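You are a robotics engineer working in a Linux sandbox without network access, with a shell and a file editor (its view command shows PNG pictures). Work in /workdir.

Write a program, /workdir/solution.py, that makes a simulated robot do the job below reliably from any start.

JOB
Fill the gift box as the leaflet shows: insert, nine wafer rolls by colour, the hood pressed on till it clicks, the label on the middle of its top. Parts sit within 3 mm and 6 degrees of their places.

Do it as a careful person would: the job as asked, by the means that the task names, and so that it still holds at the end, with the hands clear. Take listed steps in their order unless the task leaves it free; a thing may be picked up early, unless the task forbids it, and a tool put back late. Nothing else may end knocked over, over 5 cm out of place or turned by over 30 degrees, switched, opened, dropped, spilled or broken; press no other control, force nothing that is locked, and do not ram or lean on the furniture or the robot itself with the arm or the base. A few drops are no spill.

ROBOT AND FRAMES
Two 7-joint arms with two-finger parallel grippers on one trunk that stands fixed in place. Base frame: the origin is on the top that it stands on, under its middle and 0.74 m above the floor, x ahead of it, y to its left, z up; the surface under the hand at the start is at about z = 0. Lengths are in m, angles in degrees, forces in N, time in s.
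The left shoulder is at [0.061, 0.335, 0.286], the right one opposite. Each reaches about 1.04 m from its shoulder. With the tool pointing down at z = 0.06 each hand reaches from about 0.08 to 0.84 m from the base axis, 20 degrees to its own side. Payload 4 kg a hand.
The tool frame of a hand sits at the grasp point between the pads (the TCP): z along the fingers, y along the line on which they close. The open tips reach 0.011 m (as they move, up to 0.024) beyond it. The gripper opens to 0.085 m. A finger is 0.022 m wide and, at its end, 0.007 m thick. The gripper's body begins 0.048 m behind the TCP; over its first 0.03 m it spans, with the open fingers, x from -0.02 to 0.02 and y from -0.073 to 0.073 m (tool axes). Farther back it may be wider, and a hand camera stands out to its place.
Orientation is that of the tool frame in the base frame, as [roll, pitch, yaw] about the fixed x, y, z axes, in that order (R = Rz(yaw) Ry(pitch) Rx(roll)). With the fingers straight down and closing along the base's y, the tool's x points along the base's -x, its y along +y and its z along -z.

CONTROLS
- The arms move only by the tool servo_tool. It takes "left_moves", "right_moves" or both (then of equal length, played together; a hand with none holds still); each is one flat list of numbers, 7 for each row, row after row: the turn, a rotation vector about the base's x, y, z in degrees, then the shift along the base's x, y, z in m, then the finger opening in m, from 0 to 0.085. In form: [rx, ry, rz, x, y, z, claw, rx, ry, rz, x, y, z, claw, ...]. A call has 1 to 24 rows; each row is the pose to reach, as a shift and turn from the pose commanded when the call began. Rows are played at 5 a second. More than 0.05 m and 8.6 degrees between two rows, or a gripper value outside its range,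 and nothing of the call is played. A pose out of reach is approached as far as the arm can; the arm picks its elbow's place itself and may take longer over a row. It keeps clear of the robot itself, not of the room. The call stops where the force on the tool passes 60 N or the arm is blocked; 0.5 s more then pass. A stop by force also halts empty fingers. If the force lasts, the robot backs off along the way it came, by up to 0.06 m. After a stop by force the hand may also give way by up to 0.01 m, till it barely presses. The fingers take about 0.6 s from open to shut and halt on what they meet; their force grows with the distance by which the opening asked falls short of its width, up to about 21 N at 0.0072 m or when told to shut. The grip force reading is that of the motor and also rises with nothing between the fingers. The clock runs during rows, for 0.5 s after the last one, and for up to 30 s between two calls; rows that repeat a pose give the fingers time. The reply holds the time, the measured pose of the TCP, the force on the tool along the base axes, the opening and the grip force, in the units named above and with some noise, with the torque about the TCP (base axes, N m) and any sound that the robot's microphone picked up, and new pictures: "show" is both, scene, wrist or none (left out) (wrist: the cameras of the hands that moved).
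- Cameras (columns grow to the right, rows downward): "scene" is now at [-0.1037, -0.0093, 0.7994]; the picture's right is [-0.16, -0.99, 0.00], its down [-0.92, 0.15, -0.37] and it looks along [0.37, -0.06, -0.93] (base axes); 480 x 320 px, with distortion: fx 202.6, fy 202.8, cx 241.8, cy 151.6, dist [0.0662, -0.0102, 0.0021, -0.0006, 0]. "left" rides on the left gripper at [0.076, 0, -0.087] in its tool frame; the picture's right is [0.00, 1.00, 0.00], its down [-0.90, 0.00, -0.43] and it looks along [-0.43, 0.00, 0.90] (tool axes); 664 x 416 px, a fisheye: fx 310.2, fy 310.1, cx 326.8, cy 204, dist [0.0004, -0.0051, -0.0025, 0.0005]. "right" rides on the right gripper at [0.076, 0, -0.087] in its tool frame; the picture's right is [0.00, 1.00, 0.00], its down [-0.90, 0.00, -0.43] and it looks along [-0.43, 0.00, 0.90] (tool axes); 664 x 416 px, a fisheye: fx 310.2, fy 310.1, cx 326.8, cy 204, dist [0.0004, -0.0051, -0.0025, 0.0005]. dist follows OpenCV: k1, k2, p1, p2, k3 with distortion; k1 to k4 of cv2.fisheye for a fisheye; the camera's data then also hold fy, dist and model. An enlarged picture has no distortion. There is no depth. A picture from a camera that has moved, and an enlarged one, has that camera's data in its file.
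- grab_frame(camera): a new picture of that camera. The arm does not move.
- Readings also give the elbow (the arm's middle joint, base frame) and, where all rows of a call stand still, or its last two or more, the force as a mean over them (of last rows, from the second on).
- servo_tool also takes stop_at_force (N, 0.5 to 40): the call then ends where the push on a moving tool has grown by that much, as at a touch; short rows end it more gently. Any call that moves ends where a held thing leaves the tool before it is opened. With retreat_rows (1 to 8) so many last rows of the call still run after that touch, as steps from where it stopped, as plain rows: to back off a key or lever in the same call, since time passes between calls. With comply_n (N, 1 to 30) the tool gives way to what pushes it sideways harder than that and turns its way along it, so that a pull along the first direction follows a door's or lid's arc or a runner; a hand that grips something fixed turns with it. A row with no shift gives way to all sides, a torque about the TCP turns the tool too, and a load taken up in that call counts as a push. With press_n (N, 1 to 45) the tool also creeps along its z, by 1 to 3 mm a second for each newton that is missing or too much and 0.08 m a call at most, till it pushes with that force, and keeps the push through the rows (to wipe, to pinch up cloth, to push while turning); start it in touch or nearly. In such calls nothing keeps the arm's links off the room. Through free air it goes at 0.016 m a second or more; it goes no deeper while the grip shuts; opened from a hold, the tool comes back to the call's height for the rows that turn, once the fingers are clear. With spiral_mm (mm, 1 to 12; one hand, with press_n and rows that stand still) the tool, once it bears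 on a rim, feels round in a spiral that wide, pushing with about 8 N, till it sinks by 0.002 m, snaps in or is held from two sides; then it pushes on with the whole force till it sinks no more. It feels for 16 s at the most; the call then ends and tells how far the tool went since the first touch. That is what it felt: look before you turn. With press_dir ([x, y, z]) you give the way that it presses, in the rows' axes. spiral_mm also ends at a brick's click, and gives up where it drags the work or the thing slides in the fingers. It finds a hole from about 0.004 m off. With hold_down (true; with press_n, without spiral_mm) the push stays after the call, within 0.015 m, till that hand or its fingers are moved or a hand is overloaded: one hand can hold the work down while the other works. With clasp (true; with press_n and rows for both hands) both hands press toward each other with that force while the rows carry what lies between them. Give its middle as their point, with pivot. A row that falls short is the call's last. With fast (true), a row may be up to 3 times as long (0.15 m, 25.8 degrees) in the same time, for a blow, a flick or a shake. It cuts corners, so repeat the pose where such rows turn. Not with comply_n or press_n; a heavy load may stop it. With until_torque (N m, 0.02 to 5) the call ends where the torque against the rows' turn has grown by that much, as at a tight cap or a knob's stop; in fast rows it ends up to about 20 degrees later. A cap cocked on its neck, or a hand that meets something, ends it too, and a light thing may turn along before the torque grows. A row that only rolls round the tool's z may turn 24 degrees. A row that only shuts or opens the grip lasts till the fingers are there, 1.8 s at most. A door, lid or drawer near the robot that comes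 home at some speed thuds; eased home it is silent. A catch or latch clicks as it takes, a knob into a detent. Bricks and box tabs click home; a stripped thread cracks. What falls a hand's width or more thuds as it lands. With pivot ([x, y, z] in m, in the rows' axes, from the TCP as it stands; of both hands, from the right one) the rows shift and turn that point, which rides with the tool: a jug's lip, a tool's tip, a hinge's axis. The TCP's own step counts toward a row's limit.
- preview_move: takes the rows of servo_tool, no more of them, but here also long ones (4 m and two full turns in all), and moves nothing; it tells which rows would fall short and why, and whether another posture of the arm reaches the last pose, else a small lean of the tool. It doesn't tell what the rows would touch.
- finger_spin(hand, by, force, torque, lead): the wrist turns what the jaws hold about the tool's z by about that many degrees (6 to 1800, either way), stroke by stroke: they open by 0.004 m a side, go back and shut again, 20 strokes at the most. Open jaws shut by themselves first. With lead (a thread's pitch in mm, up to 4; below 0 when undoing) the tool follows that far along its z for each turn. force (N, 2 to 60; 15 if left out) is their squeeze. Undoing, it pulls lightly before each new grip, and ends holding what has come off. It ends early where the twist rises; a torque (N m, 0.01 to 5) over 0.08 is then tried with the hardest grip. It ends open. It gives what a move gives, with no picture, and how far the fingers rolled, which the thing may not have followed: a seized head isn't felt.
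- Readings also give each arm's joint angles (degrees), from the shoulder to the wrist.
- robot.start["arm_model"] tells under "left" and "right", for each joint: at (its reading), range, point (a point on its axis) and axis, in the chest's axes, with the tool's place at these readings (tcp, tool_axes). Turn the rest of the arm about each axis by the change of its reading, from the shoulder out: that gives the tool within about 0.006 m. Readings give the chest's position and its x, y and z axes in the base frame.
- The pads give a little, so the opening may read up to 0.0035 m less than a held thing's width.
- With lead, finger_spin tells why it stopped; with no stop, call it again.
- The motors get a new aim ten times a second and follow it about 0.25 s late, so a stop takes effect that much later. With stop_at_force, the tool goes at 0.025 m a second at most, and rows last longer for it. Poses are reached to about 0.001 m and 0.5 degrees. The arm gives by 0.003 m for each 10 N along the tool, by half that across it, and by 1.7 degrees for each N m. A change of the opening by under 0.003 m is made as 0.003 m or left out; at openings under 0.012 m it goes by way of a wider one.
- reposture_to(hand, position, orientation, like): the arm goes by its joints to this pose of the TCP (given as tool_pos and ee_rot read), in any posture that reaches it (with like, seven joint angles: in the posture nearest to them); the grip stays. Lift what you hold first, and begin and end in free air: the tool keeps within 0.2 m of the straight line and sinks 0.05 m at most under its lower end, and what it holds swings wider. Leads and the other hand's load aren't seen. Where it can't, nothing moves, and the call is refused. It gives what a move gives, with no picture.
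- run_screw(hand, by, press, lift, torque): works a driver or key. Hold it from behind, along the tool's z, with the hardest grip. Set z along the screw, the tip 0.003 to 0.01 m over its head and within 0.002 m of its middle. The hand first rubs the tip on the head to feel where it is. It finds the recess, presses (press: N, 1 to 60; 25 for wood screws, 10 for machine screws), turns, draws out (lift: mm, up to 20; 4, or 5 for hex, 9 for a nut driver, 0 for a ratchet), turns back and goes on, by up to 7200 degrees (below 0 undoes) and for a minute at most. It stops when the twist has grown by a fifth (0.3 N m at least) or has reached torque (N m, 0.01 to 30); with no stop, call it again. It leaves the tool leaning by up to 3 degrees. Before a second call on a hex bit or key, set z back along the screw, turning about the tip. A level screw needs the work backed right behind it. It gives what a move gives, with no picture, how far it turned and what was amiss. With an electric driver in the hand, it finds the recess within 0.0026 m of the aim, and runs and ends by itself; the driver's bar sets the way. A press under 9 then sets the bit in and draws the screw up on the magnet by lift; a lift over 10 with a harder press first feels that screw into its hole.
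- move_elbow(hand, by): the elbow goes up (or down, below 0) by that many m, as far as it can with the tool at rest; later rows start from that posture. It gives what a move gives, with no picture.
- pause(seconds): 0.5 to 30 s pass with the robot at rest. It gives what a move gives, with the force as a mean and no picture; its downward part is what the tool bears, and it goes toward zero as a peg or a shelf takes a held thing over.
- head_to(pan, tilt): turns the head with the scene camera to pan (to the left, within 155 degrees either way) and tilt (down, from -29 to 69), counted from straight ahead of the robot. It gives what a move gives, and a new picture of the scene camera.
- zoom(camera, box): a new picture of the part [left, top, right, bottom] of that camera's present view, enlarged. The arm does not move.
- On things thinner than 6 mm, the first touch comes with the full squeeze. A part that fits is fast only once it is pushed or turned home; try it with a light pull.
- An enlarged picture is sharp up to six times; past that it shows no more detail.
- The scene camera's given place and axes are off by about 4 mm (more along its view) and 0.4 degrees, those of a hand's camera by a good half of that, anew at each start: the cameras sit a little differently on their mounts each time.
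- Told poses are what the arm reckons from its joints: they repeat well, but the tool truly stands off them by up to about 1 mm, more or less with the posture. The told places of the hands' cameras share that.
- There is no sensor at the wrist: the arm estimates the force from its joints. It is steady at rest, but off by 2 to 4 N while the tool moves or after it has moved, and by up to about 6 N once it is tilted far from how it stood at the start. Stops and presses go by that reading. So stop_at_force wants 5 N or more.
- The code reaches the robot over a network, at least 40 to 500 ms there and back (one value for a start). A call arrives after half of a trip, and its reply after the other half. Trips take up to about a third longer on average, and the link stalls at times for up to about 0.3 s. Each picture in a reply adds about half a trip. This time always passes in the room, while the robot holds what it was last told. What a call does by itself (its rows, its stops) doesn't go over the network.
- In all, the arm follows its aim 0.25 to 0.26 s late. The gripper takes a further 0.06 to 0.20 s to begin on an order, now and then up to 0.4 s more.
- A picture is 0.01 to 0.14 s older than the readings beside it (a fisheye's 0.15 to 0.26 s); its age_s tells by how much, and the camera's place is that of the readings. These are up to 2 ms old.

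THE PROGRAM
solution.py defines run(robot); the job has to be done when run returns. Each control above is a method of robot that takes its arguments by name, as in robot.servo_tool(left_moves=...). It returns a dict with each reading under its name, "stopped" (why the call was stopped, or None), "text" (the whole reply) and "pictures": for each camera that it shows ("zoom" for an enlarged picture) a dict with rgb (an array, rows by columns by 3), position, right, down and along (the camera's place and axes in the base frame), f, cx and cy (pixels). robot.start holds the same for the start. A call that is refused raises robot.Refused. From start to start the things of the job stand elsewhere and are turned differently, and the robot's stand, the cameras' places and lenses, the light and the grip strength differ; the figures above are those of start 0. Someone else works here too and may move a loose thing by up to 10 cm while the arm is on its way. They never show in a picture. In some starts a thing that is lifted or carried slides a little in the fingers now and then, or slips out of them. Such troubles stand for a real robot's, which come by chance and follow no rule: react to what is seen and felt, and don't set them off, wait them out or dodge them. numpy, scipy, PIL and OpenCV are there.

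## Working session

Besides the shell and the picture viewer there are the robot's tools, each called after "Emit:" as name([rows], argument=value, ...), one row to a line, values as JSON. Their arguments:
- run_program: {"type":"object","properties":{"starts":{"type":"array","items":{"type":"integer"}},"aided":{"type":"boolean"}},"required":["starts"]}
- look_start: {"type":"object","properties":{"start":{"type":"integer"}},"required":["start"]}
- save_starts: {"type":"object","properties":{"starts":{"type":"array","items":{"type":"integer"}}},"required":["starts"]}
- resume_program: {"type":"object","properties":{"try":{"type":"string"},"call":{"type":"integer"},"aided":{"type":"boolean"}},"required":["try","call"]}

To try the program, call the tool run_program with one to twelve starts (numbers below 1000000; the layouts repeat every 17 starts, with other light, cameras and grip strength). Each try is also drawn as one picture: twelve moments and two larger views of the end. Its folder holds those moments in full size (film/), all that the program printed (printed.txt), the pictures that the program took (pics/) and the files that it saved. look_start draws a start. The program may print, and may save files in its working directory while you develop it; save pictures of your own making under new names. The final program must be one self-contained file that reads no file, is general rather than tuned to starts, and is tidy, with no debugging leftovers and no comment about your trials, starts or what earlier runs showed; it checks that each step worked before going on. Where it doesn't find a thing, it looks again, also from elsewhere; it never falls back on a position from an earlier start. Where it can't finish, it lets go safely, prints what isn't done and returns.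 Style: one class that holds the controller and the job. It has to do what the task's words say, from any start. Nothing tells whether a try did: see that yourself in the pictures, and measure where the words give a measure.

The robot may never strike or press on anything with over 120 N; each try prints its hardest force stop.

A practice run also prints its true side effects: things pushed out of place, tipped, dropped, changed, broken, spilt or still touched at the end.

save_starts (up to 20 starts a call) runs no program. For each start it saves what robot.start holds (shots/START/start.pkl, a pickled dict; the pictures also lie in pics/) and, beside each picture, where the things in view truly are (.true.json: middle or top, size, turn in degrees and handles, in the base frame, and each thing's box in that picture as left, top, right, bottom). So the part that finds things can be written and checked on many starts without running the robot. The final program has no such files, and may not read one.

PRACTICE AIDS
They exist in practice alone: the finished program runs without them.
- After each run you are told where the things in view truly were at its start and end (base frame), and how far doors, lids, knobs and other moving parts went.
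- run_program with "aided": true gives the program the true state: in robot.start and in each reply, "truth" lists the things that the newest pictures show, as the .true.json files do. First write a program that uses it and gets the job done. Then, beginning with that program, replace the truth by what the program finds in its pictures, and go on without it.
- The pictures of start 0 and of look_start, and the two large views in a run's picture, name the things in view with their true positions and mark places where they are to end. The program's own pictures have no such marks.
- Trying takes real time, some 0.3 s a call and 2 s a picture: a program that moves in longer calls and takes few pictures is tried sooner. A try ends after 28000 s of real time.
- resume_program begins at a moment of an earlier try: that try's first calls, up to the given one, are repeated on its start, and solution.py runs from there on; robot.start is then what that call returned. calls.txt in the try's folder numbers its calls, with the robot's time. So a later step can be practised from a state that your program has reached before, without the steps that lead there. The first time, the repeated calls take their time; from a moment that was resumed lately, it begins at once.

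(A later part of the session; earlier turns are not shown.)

```bash
cd /workdir; sed -n 268,420p dev/parts/d_job.py
```

```text
        """Hold the part beside the box, where both are seen."""
        name, claw = self.held[hand].name, self.claw[hand]
        for _ in range(3):
            views = [self.aloft(hand, self.tool_for(hand, self.seat(name, turn) @ frame((0, side, 0))), claw)
                     for side in np.multiply((1, -1), 0.1 if name == 'insert' else 0.13)]
            self.go(hand, min(views, key=lambda view: self.effort(hand, view, claw, rise=0)))
            if self.see_part(hand):
                return self.glide(hand, self.aloft(hand, self.tool_for(hand, self.seat(name, turn)), claw), step=0.02)
        raise RuntimeError('the box does not stay in its place')

    def lower_part(self, hand, turn, start, end):
        """Lower the held part gently between these heights over its seat. Returns whether it met nothing."""
        seated = self.tool_for(hand, self.seat(self.held[hand].name, turn))
        self.glide(hand, raised(seated, start), step=0.015)
        self.move(hand, raised(seated, end), step=0.0015, stop_at_force=7)
        return self.tool(hand)[2, 3] < seated[2, 3] + end + 0.003

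    def place_insert(self):
        hand, turn = self.fetch_part('insert')
        for _ in range(3):
            self.aim_part(hand, turn)
            if self.lower_part(hand, turn, 0.021, 0.0008):
                break
        else:
            raise RuntimeError('the insert does not go into the base')
        self.release(hand, SIZE['insert'][1] + 0.012)
        self.glide(hand, raised(self.tool(hand), 0.09), step=0.02)
        self.grip(hand, OPEN)
        shot = self.look(hand, self.corners('base', self.at['base'], 0.02))
        pose, share = self.fit_insert(shot, self.seat('insert', turn), (0.003, 0.003, 0.003, 2, 2, 2))
        self.hide_solid(shot, self.corners('insert', pose, 0.0007))
        self.at['base'] = self.fit([shot], 'base', self.at['base'], (0.002, 0.002, 0, 0, 0, 1), 0.002)[0]
        distance, angle = apart(pose, self.seat('insert', turn))
        if share < 0.65 or distance > 0.003 or angle > 3:
            raise RuntimeError('the insert does not sit in the base')
        self.at['insert'] = frame((*pose[:2, 3], SEAT['insert']), yaw_of(pose))

    def place_hood(self):
        self.clicked = False
        hand, turn = self.fetch_part('hood')
        for _ in range(3):
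            self.aim_part(hand, turn)
            self.glide(hand, self.tool_for(hand, raised(self.seat('hood', turn), 0.032)), step=0.01)
            if self.see_part(hand) and self.lower_part(hand, turn, 0.015, 0.002):
                break
        else:
            raise RuntimeError('the hood does not go over the base')
        self.release(hand, SIZE['hood'][1] + 0.014)
        self.at['hood'] = self.seat('hood', turn)
        self.glide(hand, raised(self.tool(hand), 0.045), step=0.02)
        self.grip(hand, 0)
        top, heading = frame(carry(self.at['hood'], (0, 0, SIZE['hood'][2]))), yaw_of(self.tool(hand) @ DOWN)
        spots = {lean: self.pinch(top, heading, lean, 0) for lean in (0, 8, -8, 15, -15)}
        spot = spots[min(spots, key=lambda lean: abs(lean) + self.effort(hand, spots[lean], 0, ('hood', 'filling'), rise=0.03))]
        self.glide(hand, raised(spot, 0.016), step=0.01)
        self.move(hand, spot, step=0.002, stop_at_force=5)
        if self.tool(hand)[2, 3] > spot[2, 3] + 0.005:
            raise RuntimeError('the hood stands too high')
        for force in (20, 28, 36, 45):
            if self.press(hand, spot, force) > -0.002 and self.clicked:
                return
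        raise RuntimeError('the hood did not click')

    # ------------------------------------------------------------------ rolls

    def plan_roll(self, colour):
        """Choose a roll of this colour, a hole for it, the hand, and the hand's poses on the roll."""
        best = (500, None)
        slot = next((slot for slot, kind in enumerate(self.stock) if kind == colour), None)
        if slot is None:
            raise RuntimeError(f'no {colour} roll is left in the rack')
        top = frame(carry(self.at['rack'], (*SLOTS[slot], ROLL_TOP)))
        holes = [index for index in FILLING[colour] if index not in self.filled]
        for hand, lean in product(('right', 'left'), (0, 8, -8, 14, 20, 25, 30)):
            cost = abs(lean) + 60 * (hand == 'left')
            if cost > best[0]:
                continue
            rival = self.parked(OTHER[hand])
            hold = self.pinch(frame((0.005 * np.tan(np.radians(lean)), 0, -0.014 + 0.0001 * abs(lean))), 0, lean, 0)
            picks = [(self.effort(hand, top @ frame(yaw=yaw) @ hold, 0.03, ('stock',), rival), yaw) for yaw in range(0, 360, 15)]
            for index, turn in product(holes, (90, -90)):
                inward = turn * HOLES[index][1] > 0
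                goal = self.hole(index) @ frame((0, 0, 0.058), turn)
                total = cost + self.effort(hand, goal @ hold, 0.02, ('filling',), rival) + inward * (6 + abs(lean))
                if total < best[0]:
                    wrist = self.posture(hand, goal @ hold, 0.02, ('filling',), rival)[1][6]
                    for effort, yaw in picks:
                        if total + effort < best[0]:
                            swing = min(abs(q[6] - wrist) for q in self.inverse(hand, top @ frame(yaw=yaw) @ hold))
                            if total + effort + 0.02 * swing < best[0]:
                                best = (total + effort + 0.02 * swing, (hand, slot, yaw, hold, index, turn))
        if best[1] is None:
            raise RuntimeError(f'no hand can bring a {colour} roll to its hole')
        return best[1]

    def see_roll_top(self, hand, colour, place, reach):
        """The pose of the top of a standing roll near a place."""
        shot = self.look(hand, place + np.array(list(product((-0.03, 0.03), (-0.03, 0.03), (0,)))))
        top, score = self.search([shot], colour, frame(place), reach, [0])
        top, share = self.fit([shot], 'roll top', top, (0.003, 0.003, 0, 0, 0, 0), 0.0015)
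        if score < 0.35 or share < 0.35:
            raise RuntimeError(f'the {colour} roll does not stand where it should')
        return top

    def place_roll(self, colour):
        hand, slot, yaw, hold, index, turn = self.plan_roll(colour)
        self.park(OTHER[hand])
        top = frame(carry(self.at['rack'], (*SLOTS[slot], ROLL_TOP)), yaw)
        self.go(hand, raised(top @ hold, 0.04), 0.03)
        top = self.see_roll_top(hand, colour, top[:3, 3], 0.014) @ frame(yaw=yaw)
        self.glide(hand, raised(top @ hold, 0.025), top @ hold, step=0.01)
        self.seize(hand, colour, top, 0.012)
        self.stock[slot] = None
        self.glide(hand, raised(self.tool(hand), 0.035), step=0.01, rest=0)
        self.sink_roll(hand, index, turn)
        self.release(hand, 0.021)
        self.filled.add(index)
        self.glide(hand, raised(self.tool(hand), 0.045), step=0.015)
        self.see_roll_top(hand, colour, raised(self.hole(index), ROLL_SHOWS)[:3, 3], 0.005)

    def see_roll(self, hand, index):
        """Measure the held roll and the box in one picture. Returns whether the box has stayed."""
        colour, pose = self.held[hand].name, self.held_pose(hand)
        shot = self.look(hand, np.r_[carry(self.hole(index), list(product((-0.05, 0.05), (-0.03, 0.03), (0,)))),
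                                     carry(pose, list(product((-0.012, 0.012), (0,), (0.005,))))])
        pose, share = self.fit([shot], colour, pose, (0.0005, 0.001, 0.002, 1, 3, 0), 0.003)
        if share < 0.4:
            raise RuntimeError('the roll is not in the hand as it should be')
        self.take(hand, colour, pose)
        self.hide(shot, moved(pose, self.balls(colour)))
        return self.measure_box(hand, shot)

    def sink_roll(self, hand, index, turn):
        """Bring the held roll into its hole.

        A picture tells well on which line of sight the roll's foot lies but not how far along it, so the
        foot passes the hole's mouth along that line.
        """
        def foot_at(height, slant=False):
            upright = self.tool_for(hand, self.hole(index) @ frame((0, 0, ROLL_LENGTH), turn))
            sight = self.hole(index)[:3, 3] - (upright @ self.mount[hand] @ self.trim[hand])[:3, 3]
            return shifted(upright, height * sight / sight[2]) if slant else raised(upright, height)

        for _ in range(4):
            self.go(hand, self.aloft(hand, foot_at(0), self.claw[hand]))
            if not self.see_roll(hand, index):
                continue
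            self.glide(hand, foot_at(0.075), foot_at(0.015), step=0.02)
            if not self.see_roll(hand, index):
                continue
            self.glide(hand, foot_at(0.005, True), step=0.006)
            if not (self.move(hand, foot_at(-0.002, True), foot_at(-0.005), step=0.0015, stop_at_force=6)
                    or self.move(hand, foot_at(ROLL_SHOWS - ROLL_LENGTH + 0.004), step=0.003, stop_at_force=6)):
```

```bash
cd /workdir; cat dev/parts/a_head.py; cat dev/hook.py
```

```text
"""Fill the wafer gift box: insert, nine rolls, hood, label.

The head camera finds the things, and each hand's own camera measures them again from close by.
Poses are 4 x 4 matrices in the base frame; a thing's origin is the middle of its underside.
"""
from contextlib import suppress
from itertools import product
from types import SimpleNamespace

import cv2
import numpy as np
from numpy.linalg import inv, norm
from scipy.ndimage import gaussian_filter1d
from scipy.optimize import least_squares
from scipy.spatial.transform import Rotation

HANDS = ('left', 'right')
OTHER = {'left': 'right', 'right': 'left'}

# The parts: length, width and height.
SIZE = {'base': (0.173, 0.060, 0.020), 'insert': (0.160, 0.0472, 0.030), 'hood': (0.173, 0.060, 0.086),
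        'rack': (0.160, 0.150, 0.030), 'block': (0.070, 0.060, 0.046), 'leaflet': (0.420, 0.190, 0.265)}
SEAT = {'insert': 0.004, 'hood': 0.010}          # heights at which these rest on the base
ROLL_RADIUS, ROLL_BORE, ROLL_LENGTH, ROLL_TOP = 0.0072, 0.0041, 0.085, 0.090
HOLE_RADIUS, LABEL_RADIUS = 0.0088, 0.024
HOLES = np.array([(0.016 * (i - 4), 0.0118 if i % 2 else -0.0118) for i in range(9)])
SLOTS = np.array(list(product((-0.052, 0, 0.052), (-0.05, 0, 0.05))))
LABEL_ON_BLOCK = (0, -0.025, 0.0463)

# The leaflet's steps 3 to 5: the holes, counted along the insert, that each colour goes into.
FILLING = {'pink': (0, 3, 5, 8), 'chocolate': (2, 6), 'green': (1, 4, 7)}

ROLL_SHOWS = 0.0555                              # a seated roll stands so high above the insert
SQUEEZE = 0.003                                  # the opening asked lies so far under a part's width
LABEL_TILT = 20                                  # the held label meets the hood at this angle
SURE = {'base': 0.55, 'insert': 0.5, 'hood': 0.35, 'rack': 0.6, 'block': 0.55}   # least scores of a find

OPEN = 0.085
DOWN = np.diag([-1.0, 1.0, -1.0, 1.0])           # fingers down, closing along y, the camera toward -x
FINGERS = 72                                     # so many of a hand's balls stand for its fingers
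CEILING = 0.10                                   # nothing on the table but the leaflet is higher
PARK = {'left': ((0.27, 0.51, 0.36), 220), 'right': ((0.32, -0.34, 0.40), 180)}

# Weights on a picture's three tones (red, yellow, light).
WARM, LIGHT, BLUE = np.array([1, 1, 0]), np.array([0, 0, 1]), np.array([-1 / 3, -2 / 3, 1])
HUE = {'pink': np.array([1, -0.3, 0]), 'chocolate': np.array([1.3, 0.3, 0]), 'green': np.array([-0.7, 0.7, 0])}


def frame(position=(0, 0, 0), yaw=0.0, pitch=0.0, roll=0.0):
    pose = np.eye(4)
    pose[:3, :3] = Rotation.from_euler('xyz', [roll, pitch, yaw], degrees=True).as_matrix()
    pose[:3, 3] = position
    return pose


def twist(six):
    """The pose with this shift and rotation vector (radians)."""
    pose = np.eye(4)
    pose[:3, :3] = cv2.Rodrigues(np.array(six[3:], float))[0]
    pose[:3, 3] = six[:3]
    return pose


def carry(pose, points):
    return np.asarray(points, float) @ pose[:3, :3].T + pose[:3, 3]


def shifted(pose, by):
    return twist([*by, 0, 0, 0]) @ pose


def raised(pose, by):
    return shifted(pose, (0, 0, by))


def yaw_of(pose):
    return np.degrees(np.arctan2(pose[1, 0], pose[0, 0]))


def apart(a, b):
    """Distance (m) and angle (degrees) between two poses."""
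    cosine = (np.trace(a[:3, :3].T @ b[:3, :3]) - 1) / 2
    return norm(a[:3, 3] - b[:3, 3]), np.degrees(np.arccos(np.clip(cosine, -1, 1)))


def blend(a, b, share):
    """The pose part of the way from a to b."""
    turn = cv2.Rodrigues(b[:3, :3] @ a[:3, :3].T)[0].ravel()
    pose = twist([0, 0, 0, *(share * turn)]) @ a
    pose[:3, 3] = a[:3, 3] + share * (b[:3, 3] - a[:3, 3])
    return pose


def chain(start, end, radius, count):
    """A row of balls (x, y, z, radius)."""
    share = np.arange(count)[:, None] / (count - 1)
    return np.array([*start, radius]) * (1 - share) + np.array([*end, radius]) * share


def moved(pose, balls):
    return np.c_[carry(pose, balls[:, :3]), balls[:, 3]]


def clearance(balls, pose, half):
    """The least distance between these balls and a box with this middle and these half sizes."""
    beyond = abs((balls[:, :3] - pose[:3, 3]) @ pose[:3, :3]) - half
    return (norm(np.maximum(beyond, 0), axis=1) + np.minimum(beyond.max(1), 0) - balls[:, 3]).min()


def ramp(values, low, high):
    return np.clip((values - low) / (high - low), 0, 1)


def arc(centre, radius, start=0.0, end=345.0, count=24):
    """Points and tangents of a level arc."""
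    angle = np.radians(np.linspace(start, end, count))
    x, y = np.cos(angle), np.sin(angle)
    return np.c_[x, y, 0 * x] * radius + centre, np.c_[-y, x, 0 * x] * np.sign(end - start)


def line(start, end, count):
    """Points and tangents of a straight edge."""
    way = np.subtract(end, start, dtype=float)
    return np.linspace(start, end, count), np.tile(way / norm(way), (count, 1))


def sides(length, width, profile, eye, sense=1):
    """The four outermost (sense -1: innermost) edges, seen from eye, of sides through (inset, height)."""
    profile, edges = np.array(profile), []
    for out, half, run in (((1, 0), length, width), ((0, 1), width, length),
                           ((-1, 0), length, width), ((0, -1), width, length)):
        reach = half / 2 - profile[:, 0]
        best = np.argmax(sense * (reach - eye[:2] @ out) / (eye[2] - profile[:, 1]))
        middle = np.array([*np.multiply(out, reach[best]), profile[best, 1]])
        way = np.array([-out[1], out[0], 0]) * sense * (run / 2 - 0.005)
        edges.append(line(middle - way, middle + way, int(8 + 130 * run)))
    return edges




# ================================================================== DEV HOOKS
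import pickle, traceback, os
np.set_printoptions(precision=4, suppress=True, linewidth=200)
def log(*a):
    with open('log.txt', 'a') as f: print(*a, file=f)
def P(p):
    if p is None: return 'None'
    r = Rotation.from_matrix(p[:3, :3]).as_euler('xyz', degrees=True)
    return '[%.1f %.1f %.1f|%.1f %.1f %.1f]' % (*(p[:3, 3]*1000), *r)
class Spy:
    def __init__(s, r, n=0): s.__dict__.update(r=r, n=n, pic=0, truth=None)
    def __getattr__(s, k):
        a = getattr(s.r, k)
        if k in ('start', 'Refused'): return a
        def f(**kw):
            s.n += 1
            try: rep = a(**kw)
            except s.r.Refused as e:
                log('  #%d REFUSED' % s.n, k, str(e)[:200]); raise
            if rep.get('truth'): s.truth = rep['truth']
            if 'heard' in rep['text']: log('  HEARD', k, [x for x in rep if 'hear' in x], [l for l in rep['text'].splitlines() if 'heard' in l][:2])
            if k == 'zoom': s.pic = s.n; s.last_pic = rep['pictures']['zoom']
            elif k in ('servo_tool', 'reposture_to', 'pause', 'move_elbow'):
                h = kw.get('hand') or ('left' if 'left_moves' in kw else 'right')
                extra = [l[:230] for l in rep['text'].split('\n') if l.strip() and not any(w in l for w in ('time:', '_tool_pos', '_ee_rot', '_force:', '_torque', '_gap', 'angles', '_elbow', 'chest', 'head pan', 'allow a turn', '_mean', 'truth'))]
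                log('  #%d %.0fs %s %s' % (s.n, rep['time'], k[:3], h[0]), [round(v*1000, 1) for v in rep[h+'_tool_pos']], rep[h+'_ee_rot'], 'F', rep[h+'_contact_force'], 'g %.1f %.1f' % (rep[h+'_finger_gap']*1000, rep[h+'_finger_force']),
                    [int(v) for v in rep[h+'_joint angles']] if k[0] in 'rm' else {a: b for a, b in kw.items() if 'moves' not in a} or '', ('STOP '+str(rep['stopped'])) if rep['stopped'] else '', extra or '')
            return rep
        return f
def overlay(g, shot, name, pose, path):
    sc = 1.5; im = cv2.resize(shot.rgb[..., ::-1], None, fx=sc, fy=sc, interpolation=cv2.INTER_CUBIC); eye = g.eye(shot)
    cs, _ = cv2.findContours(cv2.resize(shot.hidden, None, fx=sc, fy=sc).astype(np.uint8), cv2.RETR_LIST, cv2.CHAIN_APPROX_NONE); cv2.drawContours(im, cs, -1, (255, 128, 0), 1)
    for pts, tan, look in g.outline(name, carry(np.linalg.inv(pose), eye[:3, 3])):
        f, n, s, seen, clear = g.edge_points(shot, eye, carry(pose, pts), tan@pose[:3, :3].T, look, .0007)
        for uv, col in ((g.project(shot, carry(pose, pts)), (255, 0, 255)), (f[clear], (255, 255, 0))):
            for u, v in uv:
                if abs(u)+abs(v) < 5000: cv2.circle(im, (int((u+.5)*sc*16-8), int((v+.5)*sc*16-8)), 20, col, -1, cv2.LINE_AA, 4)
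    cv2.imwrite(path, im, [cv2.IMWRITE_JPEG_QUALITY, 88])
def state(g): return {k: v for k, v in g.__dict__.items() if k not in ('robot', 'reading')}
class Dev(GiftBox):
    def develop(s, camera, picture, points):
        shot = super().develop(camera, picture, points); shot.rgb = picture['rgb']; shot.n = s.robot.pic
        cv2.imwrite('z%03d.png' % shot.n, picture['rgb'][..., ::-1])
        pickle.dump(dict(camera=camera, pic={k: v for k, v in picture.items() if k != 'rgb'}, trim=s.trim, tone=s.table_tone, at=s.at, filled=s.filled, mount=s.mount, done=s.done, stock=s.stock, claw=s.claw, load=s.load, held=s.held,
                         reading={k: v for k, v in s.reading.items() if k not in ('pictures', 'text', 'truth', 'arm_model')}, truth=s.robot.truth), open('z%03d.pkl' % shot.n, 'wb'))
        return shot
    def search(s, shots, name, *a, **k):
        p, sc = super().search(shots, name, *a, **k); log('  z%d search %s %.2f' % (shots[0].n, name, sc), P(p)); return p, sc
    def fit(s, shots, name, pose, *a, **k):
        p, sh = super().fit(shots, name, pose, *a, **k); d = np.linalg.inv(pose)@p
        log('  z%d fit %s %.2f' % (shots[0].n, name, sh), P(p), 'd', P(d), ('trim '+P(s.trim[shots[0].camera])) if len(shots) > 1 else '')
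        overlay(s, shots[0], name, p, 'f%03d_%s.jpg' % (shots[0].n, name.replace(' ', ''))); return p, sh
    def move(s, hand, *poses, **k):
        r = super().move(hand, *poses, **k)
        if poses: log('       err', P(np.linalg.inv(frame(poses[-1][:3, 3]))@s.tool(hand)@np.linalg.inv(poses[-1])@frame(poses[-1][:3, 3])))
        return r
def traced(name):
    def f(s, *a, **k):
        log('> %s #%d' % (name, s.robot.n), [x for x in a if isinstance(x, (str, int, float))])
        if name.startswith(('place_', 'press_')) or name in ('survey',): pickle.dump(state(s), open('s%03d_%s.pkl' % (s.robot.n, name), 'wb'))
        try: r = getattr(GiftBox, name)(s, *a, **k)
        except RuntimeError as e:
            log('! %s: %s' % (name, str(e)[:200])); raise
        if name.startswith('plan_'): log('<', name, [P(x) if getattr(x, 'shape', 0) == (4, 4) else x for x in r or ()])
        return r
    return f
for _n in dir(GiftBox):
    if _n.startswith(('place_', 'plan_', 'fetch_', 'aim_', 'press_', 'sink_', 'recover', 'put_')) and _n != 'plan_laying' or _n in ('survey', 'calibrate', 'let_go'): setattr(Dev, _n, traced(_n))
SKIP = False
def _rolls(s, colour, f=Dev.place_rolls):
    if not SKIP: f(s, colour)
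Dev.place_rolls = _rolls
def _mv(g, hand, *a, _m=Dev.move, **k):
    r = _m(g, hand, *a, **k)
    if 'truth' in g.robot.start and 'hood' in g.done and (g.claw[hand] < .008 or any(h and h.name == 'label' for h in g.held.values())): truth(g, '', 'label', 'hood')
    return r
Dev.move = _mv
RESUME = None
EXP = None
NAMES={'gift box base':'base','holed insert':'insert','clear hood':'hood','roll rack':'rack','label block':'block','leaflet':'leaflet'}
def from_truth(g, T):
    for t in T:
        if t['name'] in NAMES: g.at[NAMES[t['name']]] = frame([*t['centre'][:2], 0], t['yaw'])
def truth(g, tag, *names, cam='scene'):
    T = g.robot.grab_frame(camera=cam)['truth']
    log('  T', tag, ' | '.join('%s %s yaw %s tilt %s z %s' % (t['name'][-5:], [round(v*1000) for v in t['centre']], t['yaw'], t['tilt'], [round(v*1000) for v in t['foot_top_z']]) for t in T if any(n in t['name'] for n in names)))
    return T
def run(robot):
    try:
        if RESUME:
            g = Dev.__new__(Dev); g.__dict__.update(pickle.load(open(RESUME[0], 'rb'))); g.robot = Spy(robot, int(os.path.basename(RESUME[0])[1:4])); g.reading = dict(robot.start)
            exec(RESUME[1], globals(), {'g': g})
        elif EXP:
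            g = Dev(Spy(robot)); globals().update(g=g, K=int(os.getcwd().split('start')[-1].split('_')[0].split('/')[0]) if 'start' in os.getcwd() else os.getcwd()); exec(EXP, globals())
        else:
            Dev(Spy(robot)).run()
    except Exception:
        log(traceback.format_exc()); print(traceback.format_exc()[-400:])
```

```bash
cd /workdir; cat dev/parts/b_motion.py
```

```text
class GiftBox:
    """The controller and the job. A step that can't go on raises RuntimeError."""

    def __init__(self, robot):
        self.robot = robot
        self.reading = dict(robot.start)
        self.lens = dict(robot.start['pictures'])
        self.mount = {hand: inv(self.tool(hand)) @ self.camera_pose(self.lens[hand]) for hand in HANDS}
        self.trim = {camera: np.eye(4) for camera in self.lens}
        self.table_tone = {}
        self.arm = {hand: self.straighten(robot.start['arm_model'][hand]) for hand in HANDS}
        self.claw = {hand: min(self.reading[hand + '_finger_gap'], OPEN) for hand in HANDS}
        self.aim = {hand: self.tool(hand)[:3, 3] for hand in HANDS}
        self.load = {hand: np.zeros((0, 4)) for hand in HANDS}
        self.held = dict.fromkeys(HANDS)
        self.clicked = False
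        self.at = {}
        self.homes = {}
        self.calibrated = set()
        self.done = []
        self.filled = set()
        self.stock = []

    # ------------------------------------------------------------------ the arms' geometry

    def tool(self, hand):
        roll, pitch, yaw = self.reading[hand + '_ee_rot']
        return frame(self.reading[hand + '_tool_pos'], yaw, pitch, roll)

    def joints(self, hand):
        return np.array(self.reading[hand + '_joint angles'], float)

    def straighten(self, model):
        """The arm's points, axes and tool with every joint at zero, when it stands straight up."""
        points = np.array([*model['point'], model['tcp']]) + self.reading['chest position']
        axes, tool = np.array(model['axis'], float), np.array(model['tool_axes']).T
        axes /= norm(axes, axis=1, keepdims=True)
        for i in range(6, -1, -1):
            turn = cv2.Rodrigues(-np.radians(model['at'][i]) * axes[i])[0]
            points[i + 1:] = (points[i + 1:] - points[i]) @ turn.T + points[i]
            axes[i + 1:], tool = axes[i + 1:] @ turn.T, turn @ tool
        return SimpleNamespace(points=points, axes=axes, tool=Rotation.from_matrix(tool).as_matrix(),
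                               limits=np.array(model['range']), shoulder=np.r_[points[0, :2], points[1, 2]])

    def forward(self, hand, joints):
        """The elbow's place and the tool's pose at these joint angles."""
        arm = self.arm[hand]
        points, tool = arm.points.copy(), np.eye(4)
        tool[:3, :3] = arm.tool
        for i in range(6, -1, -1):
            turn = cv2.Rodrigues(np.radians(joints[i]) * arm.axes[i])[0]
            points[i + 1:] = (points[i + 1:] - points[i]) @ turn.T + points[i]
            tool[:3, :3] = turn @ tool[:3, :3]
        tool[:3, 3] = points[7]
        return points[3], tool

    def inverse(self, hand, pose):
        """Joint angles for a pose, with the elbow straight above the line from shoulder to wrist."""
        arm = self.arm[hand]
        upper, fore, wrist = np.diff(arm.points[1::2, 2])
        aside = arm.points[5, 1] - arm.points[0, 1]
        x, y, z = pose[:3, 3] - wrist * pose[:3, 2] - arm.shoulder
        out = np.sqrt(max(x * x + y * y - aside * aside, 1e-9))
        cosine = (out * out + z * z - upper * upper - fore * fore) / (2 * upper * fore)
        if abs(cosine) > 0.96 or out < 0.06:
            return []
        swing, bend = np.arctan2(y, x) - np.arctan2(aside, out), np.arccos(cosine)
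        lean = np.arctan2(out, z) - np.arctan2(fore * np.sin(bend), upper + fore * cosine)
        rest = frame(yaw=np.degrees(swing), pitch=np.degrees(lean + bend))[:3, :3].T @ pose[:3, :3] @ arm.tool.T
        a, b, c = np.arctan2(rest[1, 2], rest[0, 2]), np.arccos(np.clip(rest[2, 2], -1, 1)), np.arctan2(rest[2, 1], -rest[2, 0])
        answers = [(np.degrees([swing, lean, 0, bend, *twists]) * np.round(arm.axes.sum(1)) + 180) % 360 - 180
                   for twists in ((a, b, c), (a + np.pi, -b, c + np.pi))]
        margin = np.array([20, 5, 0, 3, 10, 4, 4])
        return [q for q in answers if (q > arm.limits[:, 0] + margin).all() and (q < arm.limits[:, 1] - margin).all()]

    def tip(self, claw):
        """How far the finger tips reach beyond the TCP at this opening."""
        return np.interp(claw, (0.016, 0.047, 0.06, OPEN), (0.024, 0.0213, 0.019, 0.011))

    def pinch(self, place, yaw, lean, claw):
        """The tool pose with the finger tips at a place, the wrist leaning toward the camera's side."""
        return place @ frame(yaw=yaw, pitch=-lean) @ DOWN @ frame((0, 0, -self.tip(claw)))

    def hand_balls(self, claw):
        """Balls that cover the hand in the tool frame: first the fingers, then links, body, camera and wrist."""
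        tip, half = self.tip(claw), claw / 2
        knuckle = np.array([np.interp(claw, (0, 0.047, OPEN), (0.0555, 0.0615, 0.062)), -0.064 - 0.28 * claw])
        fingers, links = [], []
        for side in (-1, 1):
            for x in (-1, 0, 1):
                fingers += [chain((0.007 * x, side * (half + 0.004), tip - 0.003), (0.007 * x, side * (half + 0.004), tip - 0.036), 0.0042, 7),
                            chain((0.004 * x, side * (half + 0.008), tip - 0.012), (0.004 * x, side * (half + 0.008), tip - 0.045), 0.006, 5)]
            for x in (-0.008, 0.008):
                joint = (x, side * (half + 0.026), tip - 0.049)
                links += [chain(joint, (x, side * knuckle[0], knuckle[1]), 0.0075, 6),
                          chain((1.4 * x, side * (half + 0.009), tip - 0.045), (1.4 * x, side * 0.013, -0.08), 0.008, 5)]
        body = [(0, 0, -0.075, 0.03), (0, 0, -0.1, 0.042), (0, 0, -0.13, 0.042), (0.076, 0, -0.098, 0.021),
                (0.05, 0, -0.113, 0.015), (-0.042, 0, -0.102, 0.027), (0.052, -0.025, -0.153, 0.026), (0.052, 0.025, -0.153, 0.026)]
        return np.concatenate(fingers + links + [body, chain((0, 0, -0.17), (0, 0, -0.31), 0.047, 4)])

    def arm_balls(self, hand, joints, claw):
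        """Balls that cover the load, the hand and the arm, in that order."""
        elbow, tool = self.forward(hand, joints)
        shoulder = self.arm[hand].shoulder
        return np.r_[moved(tool, np.r_[self.load[hand], self.hand_balls(claw)]),
                     chain(carry(tool, (0, 0, -0.31)), elbow, 0.05, 6),
                     chain(elbow, 0.6 * shoulder + 0.4 * elbow, 0.055, 5)]

    def obstacles(self):
        """Boxes to keep clear of: the pose of each one's middle, and its half sizes."""
        boxes = {'table': (frame((0, 0, -1)), (3, 3, 1)), 'mast': (frame((-0.02, 0, 0)), (0.06, 0.035, 0.9))}
        for hand, yaw in product(HANDS, (0, 45, 90, 135)):
            boxes[hand, yaw] = (frame(self.arm[hand].shoulder * (1, 1, 0), yaw), (0.047, 0.0195, 0.33))
        for name in ('base', 'insert', 'hood', 'rack', 'block'):
            if name in self.at:
                boxes[name] = (self.at[name], np.multiply(SIZE[name], (0.5, 0.5, 1)))
        if any(self.stock):
            boxes['stock'] = (self.at['rack'], (0.061, 0.061, ROLL_TOP))
        if self.filled:
            boxes['filling'] = (self.at['base'], (0.075, 0.023, ROLL_TOP))
        if 'leaflet' in self.at:
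            slope = self.at['leaflet'] @ frame((0, -0.095, 0), roll=-22) @ frame((0, 0.04, 0))
            boxes['leaflet'] = (slope, (0.215, 0.04, 0.3))
            boxes['shelf'] = (self.at['leaflet'] @ frame((0, 0.35, 1.2)), (2, 0.48, 0.48))
        else:
            boxes['leaflet'] = (frame((0.9, 0, 0)), (0.5, 1, SIZE['leaflet'][2]))
        # The room's side wall isn't measured, so the arms stay near the things and their own stands.
        edge = min([-0.49] + [pose[1, 3] - 0.3 for name, pose in self.at.items() if name == 'rack'])
        boxes['wall'] = (frame((0, edge - 1, 0)), (3, 1, 3))
        return boxes

    def gaps(self, hand, joints, claw, touch=(), rival=None):
        """The arm's distance from each obstacle and from the other arm. Fingers and load may touch some."""
        balls, near = self.arm_balls(hand, joints, claw), len(self.load[hand]) + FINGERS
        gaps = [clearance(balls[near:] if name in touch else balls, *box) for name, box in self.obstacles().items()]
        other = OTHER[hand]
        rival = self.arm_balls(other, self.joints(other), self.claw[other]) if rival is None else rival
        far = rival[len(self.load[other])::2]
        between = norm(balls[:, None, :3] - far[:, :3], axis=2) - balls[:, 3:] - far[:, 3]
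        return np.array(gaps + [between.min()])

    def posture(self, hand, pose, claw, touch=(), rival=None):
        """The best joint angles for a pose, after a cost that grows as reach and room get tight."""
        best = (np.inf, None)
        for joints in self.inverse(hand, pose):
            gaps = self.gaps(hand, joints, claw, touch, rival)
            cost = 40 * (ramp(gaps, 0.04, 0) ** 2).sum() + 1000 * (gaps < 0.002).sum() + 0.04 * abs(joints[4]) \
                + 0.5 * max(0, 25 - abs(joints[5])) + 0.5 * max(0, 45 - joints[3]) + 0.5 * max(0, joints[3] - 136) \
                + 0.3 * max(0, abs(joints[6]) - 160)
            if cost < best[0]:
                best = (cost, joints)
        return best

    def aloft(self, hand, pose, claw):
        """The pose, raised till hand and load pass over everything on the table."""
        balls = moved(pose, np.r_[self.load[hand], self.hand_balls(claw)])
        return raised(pose, max(0, CEILING + 0.025 - (balls[:, 2] - balls[:, 3]).min()))

    def effort(self, hand, pose, claw, touch=(), rival=None, rise=0.12):
        """The cost of working at a pose that is approached from straight above."""
        cost, joints = self.posture(hand, pose, claw, touch, rival)
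        if joints is None:
            return np.inf
        above = [q for q in self.inverse(hand, raised(pose, rise)) if abs(q - joints).max() < 70]
        return cost + (0 if above else np.inf)

    # ------------------------------------------------------------------ moving

    def call(self, control, **arguments):
        reply = getattr(self.robot, control)(**arguments)
        self.reading.update(reply)
        self.clicked |= any(text.startswith('heard') and ('snap' in text or 'click' in text)
                            for text in reply['text'].splitlines())
        return reply

    def commanded(self, hand):
        """The pose from which the robot counts the next rows."""
        pose = self.tool(hand)
        pose[:3, 3] = self.aim[hand]
        return pose

    def move(self, hand, *poses, claw=None, step=0.035, rest=2, **options):
        """Take the tool through poses in straight lines. Returns why it stopped short, or None."""
        self.claw[hand] = self.claw[hand] if claw is None else claw
        path = [self.commanded(hand)]
        for pose in poses:
            distance, angle = apart(path[-1], pose)
            count = int(max(distance / step, angle / 7)) + 1
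            path += [blend(path[-1], pose, (i + 1) / count) for i in range(count)]
        path += [path[-1]] * rest
        for first in range(0, len(path) - 1, 24):
            start, rows = path[first], []
            for pose in path[first + 1:first + 25]:
                rows += [*Rotation.from_matrix(pose[:3, :3] @ start[:3, :3].T).as_rotvec(degrees=True),
                         *(pose[:3, 3] - start[:3, 3]), self.claw[hand]]
            reply = self.call('servo_tool', **{hand + '_moves': [float(v) for v in rows]}, **options)
            if reply['stopped']:
                break
        astray = reply['stopped'] or 'press_n' in options or apart(path[-1], self.tool(hand))[0] > 0.0012
        self.aim[hand] = (self.tool(hand) if astray else path[-1])[:3, 3]
        return reply['stopped']

    def glide(self, hand, *poses, **options):
        """A move through free air, which has to arrive."""
        stopped = self.move(hand, *poses, **options)
        if stopped or (poses and apart(self.tool(hand), poses[-1])[0] > 0.006):
            raise RuntimeError(f'the {hand} hand did not get through: {stopped or "out of reach"}')

    def grip(self, hand, claw):
        self.move(hand, claw=claw, rest=5)

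    def press(self, hand, spot, force):
        """Press straight down with the shut fingers, and come away again. Returns how far below spot they got."""
        self.glide(hand, raised(spot, 0.004), step=0.01)
        self.move(hand, rest=8, press_n=force, press_dir=[0, 0, -1])
        depth = spot[2, 3] - self.tool(hand)[2, 3]
        self.move(hand, raised(self.tool(hand), 0.008 + 0.0007 * force), step=0.005, rest=1)
        return depth

    def rise(self, hand):
        high = self.aloft(hand, self.tool(hand), self.claw[hand])
        if apart(high, self.tool(hand))[0] > 0.004:
            self.glide(hand, high, step=0.025, rest=0)

    def swing(self, hand, pose, joints, splits=2):
        """Go by the joints to a pose, in halves if the robot refuses the whole way."""
        angles = Rotation.from_matrix(pose[:3, :3]).as_euler('xyz', degrees=True)
        try:
            reply = self.call('reposture_to', hand=hand, position=pose[:3, 3].tolist(),
                              orientation=angles.tolist(), like=joints.tolist())
        except self.robot.Refused as refusal:
            if not splits:
                raise RuntimeError(f'the {hand} arm finds no way: {refusal}') from refusal
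            halfway = (self.joints(hand) + joints) / 2
            self.swing(hand, self.forward(hand, halfway)[1], halfway, splits - 1)
            return self.swing(hand, pose, joints, splits - 1)
        self.aim[hand] = (self.tool(hand) if reply['stopped'] else pose)[:3, 3]
        if reply['stopped']:
            raise RuntimeError(f'the {hand} arm was stopped: {reply["stopped"]}')

    def headroom(self, hand, route, least):
        """The least room on a way through these joint angles; what is near at its start may stay so."""
        room, grace = np.inf, np.maximum(0.02 - self.gaps(hand, route[0], self.claw[hand]), 0)
        for start, end in zip(route, route[1:]):
            for joints in np.linspace(start, end, int(abs(end - start).max() / 8) + 3)[1:]:
                balls = self.arm_balls(hand, joints, self.claw[hand])
                room = min(room, (self.gaps(hand, joints, self.claw[hand]) + grace).min(),
                           (balls[:, 2] - balls[:, 3]).min() - CEILING + 0.01)
                if room < least:
                    return room
        return room

    def routes(self, hand, pose, like):
        """Ways to a pose as lists of stops (pose, joint angles): the direct one first, then detours."""
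        def stop_at(place, near):
            answers = self.inverse(hand, place)
            return (place, min(answers, key=lambda q: abs(q - near).sum())) if answers else None

        here, now, goal = self.tool(hand), self.joints(hand), stop_at(pose, like)
        if goal is None:
            raise RuntimeError(f'the {hand} arm does not reach')
        yield [goal]
        for by in (0.05, 0.12, 0.22):
            yield [stop_at(raised(here, by), now), stop_at(raised(pose, by), like), goal]
        for share, turn in product((0.5, 0.2, 0.8), (0, 90, -90)):
            middle = now + share * (goal[1] - now)
            middle[1:] = 0, 0, 85, 0, 90, np.clip(middle[6] + turn, -170, 170)
            yield [(self.forward(hand, middle)[1], middle), goal]
        chance = np.random.default_rng(0)
        for _ in range(200):
            middle = now + chance.uniform(0, 1, 7) * (goal[1] - now) + chance.normal(0, (25, 15, 0, 15, 10, 10, 0))
            place = self.forward(hand, middle)[1]
            if place[2, 3] < 0.55:
                yield [stop_at(place, middle), goal]

    def travel(self, hand, pose, like):
        """Go by the joints to a pose high over the table, by a detour where the direct way is tight."""
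        best = (0, None)
        for route in filter(all, self.routes(hand, pose, like)):
            room = self.headroom(hand, [self.joints(hand)] + [joints for _, joints in route], best[0] + 0.003)
            if room > best[0] + 0.003:
                best = (room, route)
            if best[0] > 0.015:
                break
        if best[1] is None:
            raise RuntimeError(f'the {hand} arm has no free way')
        for place, joints in best[1]:
            self.swing(hand, place, joints)

    def go(self, hand, pose, claw=None, touch=()):
        """Up, over and down to a pose."""
        claw = self.claw[hand] if claw is None else claw
        joints = self.posture(hand, pose, claw, touch)[1]
        if joints is None:
            raise RuntimeError(f'the {hand} arm does not reach')
        self.rise(hand)
        if abs(claw - self.claw[hand]) > 0.003:
            self.move(hand, claw=claw, rest=1)
        self.travel(hand, self.aloft(hand, pose, claw), joints)
        self.glide(hand, pose, step=0.025)

    def parked(self, hand):
        """Balls that cover the arm in its parking place."""
        return self.arm_balls(hand, self.inverse(hand, frame(*PARK[hand]) @ DOWN)[0], OPEN)

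    def park(self, hand):
        pose = frame(*PARK[hand]) @ DOWN
        if apart(self.tool(hand), pose)[0] > 0.02:
            self.go(hand, pose)
```

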